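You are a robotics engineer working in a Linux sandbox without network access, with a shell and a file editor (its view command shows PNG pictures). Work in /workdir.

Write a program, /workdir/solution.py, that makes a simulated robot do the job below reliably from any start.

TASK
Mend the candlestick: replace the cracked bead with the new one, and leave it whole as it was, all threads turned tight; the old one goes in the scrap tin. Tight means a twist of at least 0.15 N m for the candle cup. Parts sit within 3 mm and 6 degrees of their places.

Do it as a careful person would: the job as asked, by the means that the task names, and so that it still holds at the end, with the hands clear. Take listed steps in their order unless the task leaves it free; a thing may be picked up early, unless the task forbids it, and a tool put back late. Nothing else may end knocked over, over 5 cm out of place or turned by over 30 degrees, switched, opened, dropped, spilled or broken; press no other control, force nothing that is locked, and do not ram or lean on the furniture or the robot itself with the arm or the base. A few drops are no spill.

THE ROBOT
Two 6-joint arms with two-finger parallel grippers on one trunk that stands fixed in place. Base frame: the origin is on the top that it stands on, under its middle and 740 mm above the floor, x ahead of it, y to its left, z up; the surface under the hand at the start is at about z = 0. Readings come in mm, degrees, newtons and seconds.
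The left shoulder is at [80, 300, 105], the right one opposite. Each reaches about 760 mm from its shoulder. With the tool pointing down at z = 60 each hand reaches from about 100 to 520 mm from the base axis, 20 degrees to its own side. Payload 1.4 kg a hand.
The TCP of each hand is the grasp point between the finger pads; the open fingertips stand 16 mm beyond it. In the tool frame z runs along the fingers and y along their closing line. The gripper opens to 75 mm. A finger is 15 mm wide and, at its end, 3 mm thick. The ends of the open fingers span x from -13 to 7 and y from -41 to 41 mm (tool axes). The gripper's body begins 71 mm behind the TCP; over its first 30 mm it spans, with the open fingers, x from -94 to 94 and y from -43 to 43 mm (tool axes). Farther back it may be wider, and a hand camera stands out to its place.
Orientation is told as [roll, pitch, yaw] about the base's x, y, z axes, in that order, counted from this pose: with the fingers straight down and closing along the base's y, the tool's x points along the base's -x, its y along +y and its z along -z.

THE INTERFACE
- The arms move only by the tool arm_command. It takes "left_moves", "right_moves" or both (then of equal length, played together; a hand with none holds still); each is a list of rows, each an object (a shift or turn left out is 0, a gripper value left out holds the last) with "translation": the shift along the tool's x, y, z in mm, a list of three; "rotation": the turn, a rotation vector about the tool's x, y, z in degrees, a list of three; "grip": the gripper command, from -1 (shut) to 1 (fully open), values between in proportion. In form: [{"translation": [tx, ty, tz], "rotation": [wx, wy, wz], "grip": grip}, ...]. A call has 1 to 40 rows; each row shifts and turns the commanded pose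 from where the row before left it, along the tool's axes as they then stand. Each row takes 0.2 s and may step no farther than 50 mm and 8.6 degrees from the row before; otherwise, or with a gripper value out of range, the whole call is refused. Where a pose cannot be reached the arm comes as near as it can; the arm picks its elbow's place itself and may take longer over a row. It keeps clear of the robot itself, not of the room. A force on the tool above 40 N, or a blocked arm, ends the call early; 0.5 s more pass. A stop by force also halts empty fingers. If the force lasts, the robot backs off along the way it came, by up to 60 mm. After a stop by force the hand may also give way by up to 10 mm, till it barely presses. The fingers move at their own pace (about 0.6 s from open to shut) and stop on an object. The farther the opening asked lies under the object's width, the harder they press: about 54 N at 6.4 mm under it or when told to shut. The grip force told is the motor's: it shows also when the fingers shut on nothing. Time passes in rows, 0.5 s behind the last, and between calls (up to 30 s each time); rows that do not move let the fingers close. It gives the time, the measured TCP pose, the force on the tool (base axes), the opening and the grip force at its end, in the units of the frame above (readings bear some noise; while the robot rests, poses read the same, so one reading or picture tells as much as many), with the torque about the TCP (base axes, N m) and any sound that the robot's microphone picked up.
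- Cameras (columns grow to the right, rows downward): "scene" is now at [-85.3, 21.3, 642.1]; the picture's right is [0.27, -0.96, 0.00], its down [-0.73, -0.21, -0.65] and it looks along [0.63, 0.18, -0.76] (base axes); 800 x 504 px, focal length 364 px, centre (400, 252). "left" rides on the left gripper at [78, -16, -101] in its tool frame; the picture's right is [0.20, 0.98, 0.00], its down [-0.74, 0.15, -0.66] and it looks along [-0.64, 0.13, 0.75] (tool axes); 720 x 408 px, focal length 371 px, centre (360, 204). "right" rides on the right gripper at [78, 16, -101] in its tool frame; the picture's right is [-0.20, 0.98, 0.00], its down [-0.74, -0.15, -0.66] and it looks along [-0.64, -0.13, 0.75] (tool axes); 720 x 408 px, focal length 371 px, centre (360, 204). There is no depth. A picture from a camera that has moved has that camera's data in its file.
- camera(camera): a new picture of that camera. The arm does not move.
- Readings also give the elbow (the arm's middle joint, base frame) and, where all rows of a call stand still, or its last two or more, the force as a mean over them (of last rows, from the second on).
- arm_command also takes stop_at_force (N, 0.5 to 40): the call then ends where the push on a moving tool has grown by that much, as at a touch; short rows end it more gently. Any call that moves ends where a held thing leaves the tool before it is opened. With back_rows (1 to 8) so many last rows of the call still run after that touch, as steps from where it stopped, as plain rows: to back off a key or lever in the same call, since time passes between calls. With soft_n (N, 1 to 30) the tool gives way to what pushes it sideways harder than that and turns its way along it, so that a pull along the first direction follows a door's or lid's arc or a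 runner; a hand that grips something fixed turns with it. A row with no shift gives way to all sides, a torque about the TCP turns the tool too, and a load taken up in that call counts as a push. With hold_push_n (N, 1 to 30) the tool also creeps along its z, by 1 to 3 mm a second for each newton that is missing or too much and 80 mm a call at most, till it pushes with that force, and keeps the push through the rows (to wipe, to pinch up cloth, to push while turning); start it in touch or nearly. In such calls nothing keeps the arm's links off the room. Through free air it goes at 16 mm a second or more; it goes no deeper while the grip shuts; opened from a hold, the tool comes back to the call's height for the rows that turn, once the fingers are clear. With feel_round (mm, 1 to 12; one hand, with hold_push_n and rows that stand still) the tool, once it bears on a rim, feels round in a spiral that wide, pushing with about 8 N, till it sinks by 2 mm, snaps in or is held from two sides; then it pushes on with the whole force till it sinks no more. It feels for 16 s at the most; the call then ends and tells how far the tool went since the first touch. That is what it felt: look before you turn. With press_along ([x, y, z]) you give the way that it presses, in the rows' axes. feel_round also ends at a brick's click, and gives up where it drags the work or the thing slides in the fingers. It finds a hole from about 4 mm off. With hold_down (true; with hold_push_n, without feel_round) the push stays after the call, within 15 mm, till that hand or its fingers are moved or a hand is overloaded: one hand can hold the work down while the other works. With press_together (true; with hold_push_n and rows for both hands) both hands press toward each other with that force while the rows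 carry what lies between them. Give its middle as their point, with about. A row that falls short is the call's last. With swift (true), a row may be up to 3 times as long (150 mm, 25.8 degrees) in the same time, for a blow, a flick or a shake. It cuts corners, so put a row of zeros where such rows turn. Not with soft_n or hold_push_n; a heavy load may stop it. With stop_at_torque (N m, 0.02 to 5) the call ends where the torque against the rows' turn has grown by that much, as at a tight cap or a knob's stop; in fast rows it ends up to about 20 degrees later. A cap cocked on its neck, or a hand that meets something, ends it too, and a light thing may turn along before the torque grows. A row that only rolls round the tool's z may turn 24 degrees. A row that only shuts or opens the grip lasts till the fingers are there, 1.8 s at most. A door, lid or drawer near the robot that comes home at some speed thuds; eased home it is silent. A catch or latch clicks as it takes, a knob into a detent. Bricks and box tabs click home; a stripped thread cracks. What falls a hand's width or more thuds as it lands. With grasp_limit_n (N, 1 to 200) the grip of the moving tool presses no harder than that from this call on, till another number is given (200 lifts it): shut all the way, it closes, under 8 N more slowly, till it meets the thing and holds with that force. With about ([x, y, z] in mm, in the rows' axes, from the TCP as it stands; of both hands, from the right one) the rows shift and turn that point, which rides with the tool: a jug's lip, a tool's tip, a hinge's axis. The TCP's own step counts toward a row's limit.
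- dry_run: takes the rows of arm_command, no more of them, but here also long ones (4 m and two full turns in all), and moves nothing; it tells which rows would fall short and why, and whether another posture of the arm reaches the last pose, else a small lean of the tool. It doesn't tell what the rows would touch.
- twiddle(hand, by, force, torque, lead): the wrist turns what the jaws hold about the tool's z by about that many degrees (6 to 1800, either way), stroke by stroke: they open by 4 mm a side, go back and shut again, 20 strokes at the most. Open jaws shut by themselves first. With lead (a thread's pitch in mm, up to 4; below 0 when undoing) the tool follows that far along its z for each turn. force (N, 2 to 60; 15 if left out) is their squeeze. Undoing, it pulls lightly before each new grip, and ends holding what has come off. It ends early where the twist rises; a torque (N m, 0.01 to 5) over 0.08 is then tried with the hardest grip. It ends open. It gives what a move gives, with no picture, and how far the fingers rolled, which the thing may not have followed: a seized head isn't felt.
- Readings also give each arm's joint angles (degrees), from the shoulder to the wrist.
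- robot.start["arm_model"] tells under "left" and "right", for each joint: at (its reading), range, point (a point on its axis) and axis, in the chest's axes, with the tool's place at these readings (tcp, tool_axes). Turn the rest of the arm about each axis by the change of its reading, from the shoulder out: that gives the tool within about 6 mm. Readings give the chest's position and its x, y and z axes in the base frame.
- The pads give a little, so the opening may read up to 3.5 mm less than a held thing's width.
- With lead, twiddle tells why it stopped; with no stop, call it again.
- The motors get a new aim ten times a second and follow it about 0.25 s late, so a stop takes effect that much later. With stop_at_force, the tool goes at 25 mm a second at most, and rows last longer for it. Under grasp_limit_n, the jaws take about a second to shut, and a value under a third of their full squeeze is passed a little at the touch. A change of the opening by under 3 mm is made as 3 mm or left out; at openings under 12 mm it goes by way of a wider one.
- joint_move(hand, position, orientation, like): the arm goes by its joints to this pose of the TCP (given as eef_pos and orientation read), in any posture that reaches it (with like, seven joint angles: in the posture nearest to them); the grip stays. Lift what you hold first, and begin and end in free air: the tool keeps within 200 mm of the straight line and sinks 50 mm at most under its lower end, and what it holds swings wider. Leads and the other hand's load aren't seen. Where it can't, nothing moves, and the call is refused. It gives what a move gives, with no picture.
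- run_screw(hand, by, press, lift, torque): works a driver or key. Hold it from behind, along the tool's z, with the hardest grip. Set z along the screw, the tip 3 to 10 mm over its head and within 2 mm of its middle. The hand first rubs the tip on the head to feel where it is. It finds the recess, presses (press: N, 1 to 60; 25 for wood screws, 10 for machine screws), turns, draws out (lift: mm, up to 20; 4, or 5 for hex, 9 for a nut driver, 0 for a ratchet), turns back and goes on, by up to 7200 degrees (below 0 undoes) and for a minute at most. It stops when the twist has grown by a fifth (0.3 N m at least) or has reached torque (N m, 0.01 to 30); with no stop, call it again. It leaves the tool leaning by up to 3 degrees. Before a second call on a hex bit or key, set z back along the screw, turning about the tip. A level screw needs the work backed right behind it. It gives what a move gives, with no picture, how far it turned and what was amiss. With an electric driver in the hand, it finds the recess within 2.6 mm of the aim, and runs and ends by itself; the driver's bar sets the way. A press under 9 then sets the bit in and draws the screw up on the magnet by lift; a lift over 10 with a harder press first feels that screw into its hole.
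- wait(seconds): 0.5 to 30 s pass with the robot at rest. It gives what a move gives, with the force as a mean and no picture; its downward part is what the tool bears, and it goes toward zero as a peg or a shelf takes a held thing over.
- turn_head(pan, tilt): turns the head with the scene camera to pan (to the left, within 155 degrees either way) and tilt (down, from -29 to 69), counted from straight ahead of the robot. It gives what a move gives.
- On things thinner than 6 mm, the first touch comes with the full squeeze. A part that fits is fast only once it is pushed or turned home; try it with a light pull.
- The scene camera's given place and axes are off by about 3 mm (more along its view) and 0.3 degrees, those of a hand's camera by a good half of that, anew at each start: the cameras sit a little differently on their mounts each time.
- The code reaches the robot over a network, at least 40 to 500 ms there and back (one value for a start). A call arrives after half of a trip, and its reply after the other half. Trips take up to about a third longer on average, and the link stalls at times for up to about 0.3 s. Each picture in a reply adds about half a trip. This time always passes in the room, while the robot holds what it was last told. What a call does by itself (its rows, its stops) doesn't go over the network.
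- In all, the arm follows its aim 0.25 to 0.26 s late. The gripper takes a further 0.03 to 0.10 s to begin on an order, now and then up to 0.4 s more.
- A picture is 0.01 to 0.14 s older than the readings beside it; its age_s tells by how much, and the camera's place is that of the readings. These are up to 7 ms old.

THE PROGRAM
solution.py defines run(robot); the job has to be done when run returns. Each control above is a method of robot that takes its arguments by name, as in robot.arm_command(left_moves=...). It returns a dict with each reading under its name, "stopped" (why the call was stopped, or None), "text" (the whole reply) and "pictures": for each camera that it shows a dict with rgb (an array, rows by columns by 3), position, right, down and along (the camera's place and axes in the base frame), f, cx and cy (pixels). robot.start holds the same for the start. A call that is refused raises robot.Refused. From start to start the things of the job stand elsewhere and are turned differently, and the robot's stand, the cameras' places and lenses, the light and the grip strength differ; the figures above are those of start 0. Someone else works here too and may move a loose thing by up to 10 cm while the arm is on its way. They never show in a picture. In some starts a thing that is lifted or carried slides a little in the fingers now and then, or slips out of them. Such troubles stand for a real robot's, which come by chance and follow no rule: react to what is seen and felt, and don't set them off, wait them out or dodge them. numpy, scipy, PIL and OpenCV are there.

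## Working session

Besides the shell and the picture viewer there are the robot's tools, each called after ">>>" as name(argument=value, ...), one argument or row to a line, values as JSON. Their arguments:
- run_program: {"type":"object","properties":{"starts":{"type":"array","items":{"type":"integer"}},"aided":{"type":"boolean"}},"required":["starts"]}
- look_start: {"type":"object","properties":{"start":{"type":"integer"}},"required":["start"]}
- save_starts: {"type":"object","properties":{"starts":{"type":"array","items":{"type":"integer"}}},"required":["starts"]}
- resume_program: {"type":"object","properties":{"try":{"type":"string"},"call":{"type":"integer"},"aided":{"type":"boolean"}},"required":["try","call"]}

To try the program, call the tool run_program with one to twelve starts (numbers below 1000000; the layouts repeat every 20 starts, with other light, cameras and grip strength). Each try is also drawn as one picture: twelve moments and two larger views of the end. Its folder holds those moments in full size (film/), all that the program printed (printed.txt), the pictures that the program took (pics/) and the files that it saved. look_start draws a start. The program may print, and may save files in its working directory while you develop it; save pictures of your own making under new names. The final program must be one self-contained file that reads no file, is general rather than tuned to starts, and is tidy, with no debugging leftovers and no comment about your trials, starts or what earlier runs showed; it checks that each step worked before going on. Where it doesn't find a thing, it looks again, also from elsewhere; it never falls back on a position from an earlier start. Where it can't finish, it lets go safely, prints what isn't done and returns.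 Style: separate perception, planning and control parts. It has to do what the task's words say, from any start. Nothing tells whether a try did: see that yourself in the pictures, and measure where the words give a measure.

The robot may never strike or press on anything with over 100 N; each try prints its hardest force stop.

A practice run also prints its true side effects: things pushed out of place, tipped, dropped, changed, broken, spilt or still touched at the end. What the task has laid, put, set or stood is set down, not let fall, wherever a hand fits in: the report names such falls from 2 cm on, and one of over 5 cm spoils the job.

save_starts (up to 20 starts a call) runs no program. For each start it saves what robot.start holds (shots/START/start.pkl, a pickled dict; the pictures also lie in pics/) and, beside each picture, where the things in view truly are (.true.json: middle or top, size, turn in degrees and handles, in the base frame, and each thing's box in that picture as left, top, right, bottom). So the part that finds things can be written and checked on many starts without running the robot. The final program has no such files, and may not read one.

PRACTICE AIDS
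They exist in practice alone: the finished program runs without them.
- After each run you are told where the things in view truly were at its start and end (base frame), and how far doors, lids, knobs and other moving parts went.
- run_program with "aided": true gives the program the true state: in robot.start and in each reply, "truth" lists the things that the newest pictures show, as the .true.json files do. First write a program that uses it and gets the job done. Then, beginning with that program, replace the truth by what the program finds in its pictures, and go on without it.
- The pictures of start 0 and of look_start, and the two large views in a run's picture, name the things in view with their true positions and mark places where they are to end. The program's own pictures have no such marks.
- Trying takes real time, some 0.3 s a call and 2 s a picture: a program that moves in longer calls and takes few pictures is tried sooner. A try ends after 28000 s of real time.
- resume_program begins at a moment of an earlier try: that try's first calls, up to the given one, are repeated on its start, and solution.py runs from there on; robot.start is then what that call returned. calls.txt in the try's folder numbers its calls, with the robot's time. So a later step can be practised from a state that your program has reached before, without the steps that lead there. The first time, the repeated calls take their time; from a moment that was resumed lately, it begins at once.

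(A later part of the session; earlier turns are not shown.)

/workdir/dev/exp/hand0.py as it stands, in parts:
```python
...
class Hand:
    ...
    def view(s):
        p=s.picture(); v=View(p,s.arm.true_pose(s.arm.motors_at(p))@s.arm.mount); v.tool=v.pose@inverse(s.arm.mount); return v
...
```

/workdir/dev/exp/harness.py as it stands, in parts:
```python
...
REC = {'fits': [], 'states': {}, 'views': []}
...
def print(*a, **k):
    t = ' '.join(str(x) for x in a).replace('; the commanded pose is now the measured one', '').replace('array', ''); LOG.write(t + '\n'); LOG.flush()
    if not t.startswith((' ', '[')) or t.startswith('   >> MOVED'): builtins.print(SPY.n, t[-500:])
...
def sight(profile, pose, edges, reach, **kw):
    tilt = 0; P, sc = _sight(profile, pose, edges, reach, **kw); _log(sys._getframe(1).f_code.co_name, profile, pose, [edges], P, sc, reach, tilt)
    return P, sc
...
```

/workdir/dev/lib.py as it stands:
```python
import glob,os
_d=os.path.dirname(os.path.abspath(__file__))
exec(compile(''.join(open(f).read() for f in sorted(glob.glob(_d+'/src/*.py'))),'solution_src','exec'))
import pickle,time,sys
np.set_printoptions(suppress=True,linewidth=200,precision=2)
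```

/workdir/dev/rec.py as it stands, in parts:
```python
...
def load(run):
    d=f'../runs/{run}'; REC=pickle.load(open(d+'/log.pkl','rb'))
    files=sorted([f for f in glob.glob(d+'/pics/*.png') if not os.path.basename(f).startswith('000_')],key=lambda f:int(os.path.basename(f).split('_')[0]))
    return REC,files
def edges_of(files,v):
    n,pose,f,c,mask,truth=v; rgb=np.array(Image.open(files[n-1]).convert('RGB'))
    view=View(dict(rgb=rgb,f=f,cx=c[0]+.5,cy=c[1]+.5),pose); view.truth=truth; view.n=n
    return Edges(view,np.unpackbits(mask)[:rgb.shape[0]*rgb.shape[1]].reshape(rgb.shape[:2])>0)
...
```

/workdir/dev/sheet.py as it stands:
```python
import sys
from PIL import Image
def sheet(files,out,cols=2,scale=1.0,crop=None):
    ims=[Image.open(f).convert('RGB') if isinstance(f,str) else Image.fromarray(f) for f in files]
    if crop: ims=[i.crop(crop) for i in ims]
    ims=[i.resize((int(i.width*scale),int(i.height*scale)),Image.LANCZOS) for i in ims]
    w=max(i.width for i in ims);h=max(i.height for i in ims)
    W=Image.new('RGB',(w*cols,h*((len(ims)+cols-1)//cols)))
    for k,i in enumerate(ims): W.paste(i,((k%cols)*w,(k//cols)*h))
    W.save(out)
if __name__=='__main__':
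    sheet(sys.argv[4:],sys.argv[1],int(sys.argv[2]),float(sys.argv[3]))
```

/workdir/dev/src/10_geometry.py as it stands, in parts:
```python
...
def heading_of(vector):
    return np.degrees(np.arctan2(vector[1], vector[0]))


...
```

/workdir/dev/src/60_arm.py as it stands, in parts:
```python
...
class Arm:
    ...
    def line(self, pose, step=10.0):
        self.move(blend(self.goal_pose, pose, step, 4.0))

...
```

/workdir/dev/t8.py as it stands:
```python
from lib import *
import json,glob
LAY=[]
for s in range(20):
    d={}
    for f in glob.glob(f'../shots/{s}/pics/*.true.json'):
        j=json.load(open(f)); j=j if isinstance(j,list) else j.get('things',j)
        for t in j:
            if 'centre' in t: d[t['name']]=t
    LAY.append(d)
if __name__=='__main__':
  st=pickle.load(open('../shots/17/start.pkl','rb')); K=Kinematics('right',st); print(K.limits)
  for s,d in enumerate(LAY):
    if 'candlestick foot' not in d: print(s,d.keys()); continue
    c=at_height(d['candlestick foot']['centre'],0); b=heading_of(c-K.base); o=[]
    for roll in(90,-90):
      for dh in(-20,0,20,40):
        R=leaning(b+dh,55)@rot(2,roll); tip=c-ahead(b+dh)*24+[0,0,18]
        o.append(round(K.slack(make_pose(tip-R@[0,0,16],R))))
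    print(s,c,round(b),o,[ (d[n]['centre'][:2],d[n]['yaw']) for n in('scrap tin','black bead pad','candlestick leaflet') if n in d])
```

```bash
cd /workdir/dev; cat > /tmp/e.py <<'P'
import re,numpy as np
np.set_printoptions(suppress=True,precision=2,linewidth=200)
R=[]
for l in open('/tmp/o.txt'):
    m=re.match(r'(\S+) (\d+) (.*?) +al (\S+) t(\d+) \[(.*?)\] \[(.*?)\] \[(.*?)\] (.*)',l)
    if m and int(m[5])<6: R.append((m[3],float(m[4]),np.array(m[6].split(),float),np.array(m[8].split(),float),float(m[9].split()[2])))
for name,sel in [('all',lambda r:1),('headon',lambda r:r[1]<-.65),('side',lambda r:r[1]>=-.65)]+[(n,lambda r,n=n:n in r[0]) for n in ('bead','collar','balu','pan','cup')]:
    r=[x for x in R if sel(x)]; a=np.array([x[2] for x in r]); b=np.array([x[3] for x in r])
    print(name,len(r),*[f'{np.sqrt((v**2).mean(0))} max {np.linalg.norm(v,axis=1).max():.1f} |' for v in (a,b,(a+b)/2)])
P
python /tmp/e.py; grep -n "def watch_pose" -A12 src/50_planning.py | head -3; cat sim.py; cat simall.sh st.py
```

```text
all 107 [1.01 0.86] max 3.9 | [1.07 0.93] max 6.6 | [0.9  0.72] max 4.4 |
headon 33 [1.37 1.02] max 3.9 | [1.55 0.84] max 6.6 | [1.15 0.74] max 4.4 |
side 74 [0.79 0.78] max 1.9 | [0.77 0.97] max 3.3 | [0.77 0.72] max 1.8 |
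bead 36 [0.93 0.87] max 3.9 | [0.95 0.66] max 2.7 | [0.79 0.63] max 1.7 |
collar 30 [0.97 0.78] max 2.3 | [1.4  1.17] max 6.6 | [1.   0.71] max 4.4 |
balu 14 [0.77 0.99] max 1.8 | [0.79 0.76] max 1.7 | [0.76 0.81] max 1.6 |
pan 13 [1.38 0.81] max 3.8 | [0.73 1.17] max 3.2 | [0.99 0.81] max 2.7 |
cup 14 [1.07 0.9 ] max 2.0 | [1.09 0.89] max 1.8 | [0.98 0.8 ] max 1.8 |
241:    def watch_pose(self, other_poses):
242-        """A pose in which the camera sees the rod's tip from the side, while the other hand works there."""
243-        target, working = self.layout.stick + 150 * UP, other_poses[0][:3, 2]
"""Offline planner test: a kinematic robot, with perception replaced by the layout's truth."""
from t8 import *
import traceback
class Fake:
    class Refused(Exception): pass
    def __init__(s,seed):
        s.start=dict(pickle.load(open(f'../shots/{seed%20}/start.pkl','rb'))); s.r=dict(s.start,stopped=None,text=''); s.calls=0; s.rows=0; s.pics=0
        s.P={k:read_tool_pose(s.start,k) for k in('left','right')}; s.M=None; s.turn=0
    def arm_command(s,left_moves=None,right_moves=None,**kw):
        k='left' if left_moves else 'right'; s.calls+=1; r=dict(s.r,stopped=None); h0=heading_of(s.P[k][:3,2])
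        for row in left_moves or right_moves:
            s.rows+=1; s.P[k]=s.P[k]@make_pose(row.get('translation',[0,0,0]),from_rotvec(row.get('rotation',[0,0,0])))
            if 'grip' in row: r[k+'_grip_width']=(row['grip']+1)*37.5+(10 if 'grasp_limit_n' in kw else 0)
        r['left_wrist_torque']=[0,0,.4*(s.turn>1460)]
        if 'stop_at_torque' in kw:
            s.turn+=abs(h0-heading_of(s.P[k][:3,2]))
            if s.turn>1460: r['stopped']='torque'
        r[k+'_eef_pos']=s.P[k][:3,3]; r[k+'_orientation']=Rotation.from_matrix(s.P[k][:3,:3]@FINGERS_DOWN).as_euler('xyz',degrees=True); s.r=r; return r
def world(seed,moves=None):
    d=LAY[seed%20]; R=Fake(seed); M=Mender(R); S=M.scout; lay=M.layout; t=d['candlestick leaflet']
    lay.leaflet=make_pose(t['centre'],rot(2,t['yaw']+90)@rot(1,30)@np.array([[0,0,1],[-1,0,0],[0,-1,0.]]))
    T=lay.tabletop; T.bare[:]=(T.points[...,1]<(535 if seed%20==9 else 620))&(T.points[...,0]<640)&(T.points[...,0]>-50)
    g=lambda n,z=0: at_height(d[n]['centre'],z)+(moves or {}).get(n,0)
    lay.loose[NEW_BEAD]=make_pose(g('black bead pad',8)); lay.stick,lay.tin,lay.pad=g('candlestick foot'),g('scrap tin'),g('black bead pad')
    def look(): R.pics+=1
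    lay.wall=T.left_edge(); M.calibrated=M.surveyed=True; S.finds_in_tin=lambda:True
    for a in S.arms:
        a.look=look; a.friction=a.FRICTION=np.full(6,1e-3); a.BACKLASH=np.zeros(6); a._give=lambda m:np.full(6,1e-6)
        a.move(S.plan[a].swing(a.goal_pose,S.plan[a].high_pose(35)))
    S.edges=lambda *v:None
    def locate_part(part): n=len(S._look_at(part.middle(lay.loose[part]),260,(32,44,22,56),[part])); R.few+=n<2
    R.few=0; S.locate_part=locate_part; S.locate_tin=lambda:None; S.locate_rod=lambda a,w:None; S.measure_hold=lambda a,w:(a.pose@a.hold)[:3,3]; S._scene_view=lambda:None; M._feel_for_hole=lambda a,p:None
    return R,M
fit_outline=lambda prof,pose,*a,**k:(pose,.6); sight=fit_outline; sits_on_rod=shows_tin=lambda *a:True
import lib
for n in('fit_outline','sight','sits_on_rod','shows_tin'): setattr(lib,n,globals()[n])
def chart(lay,s):
    im=np.full((260,380,3),255,np.uint8); px=lambda p:(int((650-p[1])/2.5),int((600-p[0])/2.5))
    for x,y,r,t in lay.posts(['table']): cv2.circle(im,px((x,y)),int(r/2.5),(0,0,0),1)
    cv2.line(im,*[px(apply(lay.leaflet,[x,150,0])) for x in(-210,210)],(255,0,0),2)
    for k,p in enumerate(list(lay.loose.values())[1:]): cv2.putText(im,str(k),px(p[:3,3]+[-10,10,0]),0,.4,(0,0,255))
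    cv2.putText(im,str(s),(3,15),0,.5,(0,0,0)); cv2.rectangle(im,(0,0),(379,259),(0,0,0)); return im
def one(seed,moves=None):
    R,M=world(seed,moves); t0=time.time(); notes=[]; slow=[]
    for a,p in M.plan.items():
        def wrap(p=p,f=p.route,w=p.watch_pose,st=p.stroke):
            def route(g,o):
                t=time.time(); r=f(g,o); slow.append((round(time.time()-t,1),len(r or []),(round(min(p.gaps([g],o)[0],99)),sys._getframe(2).f_code.co_name))); return r
            def watch(o):
                r=w(o)
                notes.append(None if r is None else round(heading_of(r[:3,2])-heading_of(o[0][:3,2])))
                return r
            def stroke():
                r=st(); notes.append(r and ('stroke',round(r[1]-r[0]))); return r
            p.route,p.watch_pose,p.stroke=route,watch,stroke
        wrap()
    try:
        M.scout.locate_stick(); n=0
        while not M.done:
            M.next_step(); n+=1; assert n<60
            if M.scrapped and not hasattr(M,'im'): M.im=chart(M.layout,seed); cv2.imwrite(f'/tmp/lay{seed}.png',M.im)
        res='ok'
    except Trouble as e: res=f'FAIL {e} threaded {len(M.layout.threaded)} '+' '.join(f.name for f in traceback.extract_tb(e.__traceback__)[2:4])
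    print(seed,M.layout.stick[:2],res,R.calls,R.rows,R.pics,'few',R.few,notes,'slowest',max(slow or [0]),'legs',max([s[1] for s in slow]+[0]),'gap',min([s[2] for s in slow]+[(99,'')]),round(time.time()-t0),flush=True)
if __name__=='__main__':
    for s in map(int,sys.argv[1:]): one(s)
(OMP_NUM_THREADS=1 python sim.py 0 1 2 3 4 5 6 7 8 9 > /tmp/s1 2>&1 &  OMP_NUM_THREADS=1 python sim.py 10 11 12 13 14 15 16 17 18 19 > /tmp/s2 2>&1; wait); cat /tmp/s1 /tmp/s2
from sim import *
PARTS = {p.name: p for p in AS_FOUND + [NEW_BEAD]}
def _rich(x):
    if isinstance(x, tuple) and x[:1] == ('PART',): return PARTS[x[1]]
    if isinstance(x, list): return [_rich(v) for v in x]
    if isinstance(x, dict): return {_rich(k): _rich(v) for k, v in x.items()}
    return x
def state(run,call):
    old=pickle.load(open(f'../runs/{run}/log.pkl','rb')); R,M=world(int(run.split('start')[1]))
    for n,o in dict(M=M,S=M.scout,lay=M.layout,T=M.layout.tabletop,L=M.left,R=M.right,KL=M.left.model,KR=M.right.model).items(): vars(o).update(_rich(old['states'][call][n]))
    for a in M.arms:
        P=a.model.chain(a.goal)[0]; R.P[a.side]=a.aim=P; R.r[a.side+'_eef_pos']=P[:3,3]; R.r[a.side+'_orientation']=Rotation.from_matrix(P[:3,:3]@FINGERS_DOWN).as_euler('xyz',degrees=True); a.reply=R.r
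    return R,M
```

```bash
cd /workdir/dev; grep -n -B8 -A8 "passes 13" ../runs/041_start24/log.txt | cut -c1-200; sed -n 255,275p ../runs/041_start24/calls.txt | cut -c1-250
```

```text
66-   confirm_part #[51] 0.46 at [281.8 196.4   5.9] d [ 0.3  0.2 -1.5] | new bead err [-15.2  -2.6  -2.1] t0 y-73.0
67-   width -0.5
68-[261 580s] thread_on left new bead
69-   find_rod #[52] 0.48 at [233.5  38.7  -0.3] d [ 0.1  0.1 -1.1] | candlestick foot err [-10.5  -1.3  -0.3] t0 y-67.0
70-   find_rod #[53] 0.30 at [233.4  38.7  -1.7] d [ 0.   0.  -2.5] | candlestick foot err [-10.6  -1.3  -1.7] t0 y-67.0
71-   measure_hold #[53] 0.60 at [231.1  40.  177.2] d [-0.6  0.8 -1.9] | new bead err [-9.8 -1.  -3.8] t0 y-60.0
72-   offset [-2.4  1.3  6.3] ('true', ([-3.,  1.]), 11.0, 0) hold [1.8 0.  8.6]
73-[270 596s] _feel_for_hole left  new bead
74:   passes 13 [ -0.5   0.4 -12.6]
75-   measure_hold #[54] 0.62 at [233.3  38.9 160.7] d [ 0.3 -0.5  0.9] | new bead err [-10.7  -2.2  -3.3] t3 y-60.0
76-   offset [ -0.2   0.1 -10.1] ('true', ([0., 1.]), -7.0, 3) hold [0.7 0.  8.5]
77-   confirm_stick #[55] 0.42 at [232.   37.6  -0.2] d [-1.5 -1.2 -1. ] | candlestick foot err [-12.   -2.4  -0.2] t0 y-67.0
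78-[291 638s] take_from_table lower collar
79-   locate_part #[56] 0.55 at [429.1 455.1  -4.6] d [-3.3 -3.8  2.1] | silver collar err [-17.9  -4.9  -4.6] t0 y11.0
80-   locate_part #[57] 0.52 at [432.1 458.7  -7.3] d [-0.4 -0.2 -0.6] | silver collar err [-14.9  -1.3  -7.3] t0 y11.0
81-   confirm_part #[58] 0.46 at [431.2 458.6  -6.4] d [0.  0.  0.6] | silver collar err [-15.8  -1.4  -6.4] t0 y11.0
82-   width -1.0
255 572.1 s arm_command
256 573.0 s arm_command
257 573.9 s arm_command
258 574.8 s arm_command
259 575.7 s arm_command
260 577.5 s arm_command
261 579.8 s arm_command
262 583.7 s arm_command
263 585.2 s arm_command
264 590.3 s arm_command
265 591.6 s arm_command
266 591.9 s camera
267 592.2 s camera
268 594.0 s arm_command
269 594.9 s arm_command
270 595.8 s arm_command
271 597.7 s arm_command
272 598.8 s arm_command
273 600.5 s arm_command
274 602.0 s arm_command
275 603.7 s arm_command
```

```bash
cd /workdir/dev; cat > /tmp/e2.py <<'P'
from rec import *
out=[]
for d in sorted(glob.glob('../runs/037*')+glob.glob('../runs/041*')+glob.glob('../runs/034*')):
    run=os.path.basename(d)
    try: REC,files=load(run)
    except Exception: continue
    F=REC['fits']; line=[]
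    for i,f in enumerate(F):
        if f['who']!='measure_hold' or F[i-1]['who']!='find_rod' or F[i-1]['views'][0][0]!=f['views'][0][0]: continue
        wat=edges_of(files,F[i-1]['views'][0]); z0=F[i-1]['guess'][2,3]
        ts=[t for t in wat.view.truth if 'centre' in t]
        h=max([t for t in ts if 'foot' not in t['name'] and 'leaflet' not in t['name']],key=lambda t:t['centre'][2])
        if h['centre'][2]<170: continue
        true=h['centre'][2]-f['profile'][-1,1]/2
        P,sc=sight(F[i-1]['profile'],F[i-1]['guess'],wat,(3,0,8))
        z=f['pose'][2,3]; e=[z-z0-true,z-P[2,3]-true,f['guess'][2,3]-z0-true]
        line.append('%5.1f/%4.1f/%4.1f'%tuple(e)); out.append(e)
    print(run,*line,flush=True)
out=np.array(out); print(np.sqrt((out**2).mean(0)),out.mean(0))
P
timeout 550 ./py /tmp/e2.py
```

```text
034_start12  -2.4/-6.0/-0.0  -3.1/-1.7/-3.5  -0.0/ 0.6/ 1.0  -0.5/ 3.3/ 1.8   0.2/ 0.7/-0.4   0.4/ 0.0/ 2.0   0.2/ 0.1/ 0.3   0.9/ 0.9/ 0.3
034_start2  -0.1/-1.0/ 2.1   0.6/-0.0/ 1.0  -1.1/ 0.3/-0.7  -0.7/ 0.3/-0.6   2.8/ 0.4/ 2.4   1.9/-0.5/ 1.9
034_start3
034_start5  -0.5/ 6.2/-1.6  -0.3/ 7.5/-1.6  -0.4/-0.6/ 0.7   0.1/-0.3/-0.3   0.4/ 0.3/-0.1  -0.4/-0.4/ 0.8   1.2/ 0.9/-0.3
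037_start21  -0.1/-0.3/ 1.5  -1.5/-1.0/-1.1  -1.1/-0.7/-0.6  -1.8/-1.5/-0.9   0.3/ 1.0/ 3.6  -0.2/ 0.5/-0.4  -0.3/ 0.4/ 0.3  -1.9/ 0.1/ 1.5   0.4/-0.1/ 2.4
037_start23   0.0/ 0.4/ 0.5   0.0/ 0.4/ 0.0  -1.2/-1.8/-2.5   1.1/ 7.5/ 0.6   1.0/-1.5/ 1.3   2.9/ 0.9/ 3.0   2.6/ 0.4/ 1.0   1.3/-0.6/-0.8   0.6/-0.2/-0.3   0.7/-0.1/ 0.1   0.5/ 0.2/ 1.7   1.1/ 0.3/ 0.5   0.4/-0.4/ 0.5   0.4/-0.7/-0.2
037_start24
037_start26  -4.0/-0.3/-5.9  -1.4/-1.7/-1.4   0.6/ 0.0/ 1.0  -0.9/-1.1/ 1.1   0.3/-0.3/-1.1  -0.0/-0.7/ 0.6   0.5/-0.5/ 1.1
037_start27  -0.6/-0.7/-1.9  -1.4/-0.9/ 0.1  -1.1/-1.0/ 0.0  -1.8/-1.9/-2.2  -0.1/ 0.1/-1.4  -0.6/-0.3/-1.6  -0.3/-0.3/-1.4
037_start28  -0.2/-0.4/-0.8  -0.0/ 0.1/-0.3  -2.6/-1.5/-0.9  -1.1/-1.1/ 1.0  -0.5/-1.2/ 0.9   1.4/ 0.2/ 3.4   1.2/-0.4/ 1.5   2.3/ 0.5/ 4.6
037_start29
037_start30  -0.5/-1.0/ 0.0  -1.0/-1.5/-1.2  -1.4/-1.8/-0.4   0.0/-0.1/ 1.0
041_start23   0.6/-0.6/ 1.5   0.7/ 7.0/ 0.5  -1.0/-2.0/-2.2   1.6/ 0.5/ 2.1   0.6/-0.5/ 0.8   0.3/-1.2/ 0.9   1.7/ 0.2/ 0.1   2.0/-0.0/-0.0   2.0/-0.9/ 1.3
041_start24  -4.7/-0.4/-2.8  -3.3/-1.4/-1.3  -2.4/-0.5/ 0.5  -3.5/-1.8/ 0.5  -2.2/-0.2/ 0.6  -2.4/-0.8/ 0.9  -0.7/ 0.1/ 4.9
041_start28  -0.5/ 6.5/-2.3  -1.3/-2.5/ 0.7  -0.4/-0.5/ 1.7  -1.5/ 5.4/-1.5  -1.6/-1.2/-2.0   2.1/ 0.3/ 3.2   1.7/ 0.4/ 3.0   1.6/ 0.2/ 3.4
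041_start29  -0.9/-0.1/-2.2  -0.5/ 0.3/-0.3  -1.4/-1.9/-1.0   0.5/ 0.1/ 2.0  -0.9/ 5.4/-1.0  -0.3/ 0.0/ 0.7   0.6/-0.7/ 2.7   0.4/-0.8/ 0.5   2.2/ 1.6/ 1.9
041_start30  -0.5/-0.3/-0.2  -0.7/-1.1/ 0.1  -0.2/-1.1/ 0.3  -1.3/-1.4/ 0.1   0.5/ 0.2/ 2.8  -1.1/-1.6/ 0.2   0.2/-0.3/ 1.2
041_start31  -3.2/ 0.3/-3.0
[1.44 1.97 1.71] [-0.24  0.01  0.29]
```

```bash
cd /workdir/dev; cat > /tmp/e2.py <<'P'
from rec import *
REC,files=load('041_start31')
for f in REC['fits']:
    if f['who']=='confirm_part' and f['views'][0][0]==65:
        P=f['arms'][0][0]; print(P,heading_of(P[:3,2]),np.degrees(np.arccos(-P[2,2])),f['views'][0][1][:3,3])
P
./py /tmp/e2.py; ls ../runs/041_start31/film; grep -n "blocked" -B6 ../runs/041_start31/log.txt | cut -c1-200 | head -30
```

```text
[[ -0.88   0.36   0.31  -5.25]
 [  0.34   0.93  -0.12 180.74]
 [ -0.34  -0.    -0.94  65.07]
 [  0.     0.     0.     1.  ]] -21.700053765649603 19.60108188433054 [-110.85  204.15  133.54]
00_0s.png
01_52s.png
02_107s.png
03_145s.png
04_235s.png
05_368s.png
06_580s.png
07_643s.png
08_763s.png
09_904s.png
10_1118s.png
11_1376s.png
142-   locate_part #[93] 0.69 at [ 36.7 163.1  -3.1] d [-7.9 -0.5 -4.8] | new bead err [-17.3  -1.9  -3.1] t180 y106.0
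143-   locate_part #[94] 0.71 at [ 49.1 157.   -5.6] d [ 4.5 -6.7 -7.3] | new bead err [-4.9 -8.  -5.6] t180 y106.0
144-   confirm_part #[95] 0.53 at [ 43.3 161.    4.3] d [-0.6 -2.2 -0.4] | new bead err [-10.7  -4.    4.3] t180 y106.0
145-   !! REACH 410 ["left hand out of reach, approached as far as the arm can: row 1 (row 1: the arm would meet the robot's body; short by 7.0 mm and 1.0 degrees)"] [10.1, 138.1, 50.2] [250.8, -434.9
146-Trouble: the left arm fell short.
147-[410 1131s] recover
148:   !! 412 1133.5 stopped in row 2 (left hand): the arm was blocked (hand on the robot's body) None twist 0.01 w 75.0 74.9 yaw -15.4
149:Trouble: stopped in row 2 (left hand): the arm was blocked (hand on the robot's body).
--
177-   locate_part #[113] 0.69 at [ 39.4 153.1  -3.9] d [-7.1 -2.1 -5.5] | new bead err [-15.6  -2.9  -3.9] t180 y105.0
178-   locate_part #[114] 0.70 at [ 50.5 148.5  -5.2] d [ 4.1 -6.7 -6.9] | new bead err [-4.5 -7.5 -5.2] t180 y105.0
179-   confirm_part #[115] 0.53 at [ 45.7 152.4   3.7] d [-0.8 -3.  -0.8] | new bead err [-9.3 -3.6  3.7] t180 y105.0
180-   !! REACH 491 ["left hand out of reach, approached as far as the arm can: row 1 (row 1: the arm would meet the robot's body; short by 13.0 mm and 3.0 degrees)"] [25.2, 126.7, 41.5] [250.7, -435.
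181-Trouble: the left arm fell short.
182-[491 1366s] recover
183:   !! 493 1368.6 stopped in row 4 (left hand): the arm was blocked (hand on the robot's body) None twist 0.03 w 75.0 74.9 yaw -13.3
184:Trouble: stopped in row 4 (left hand): the arm was blocked (hand on the robot's body).
```

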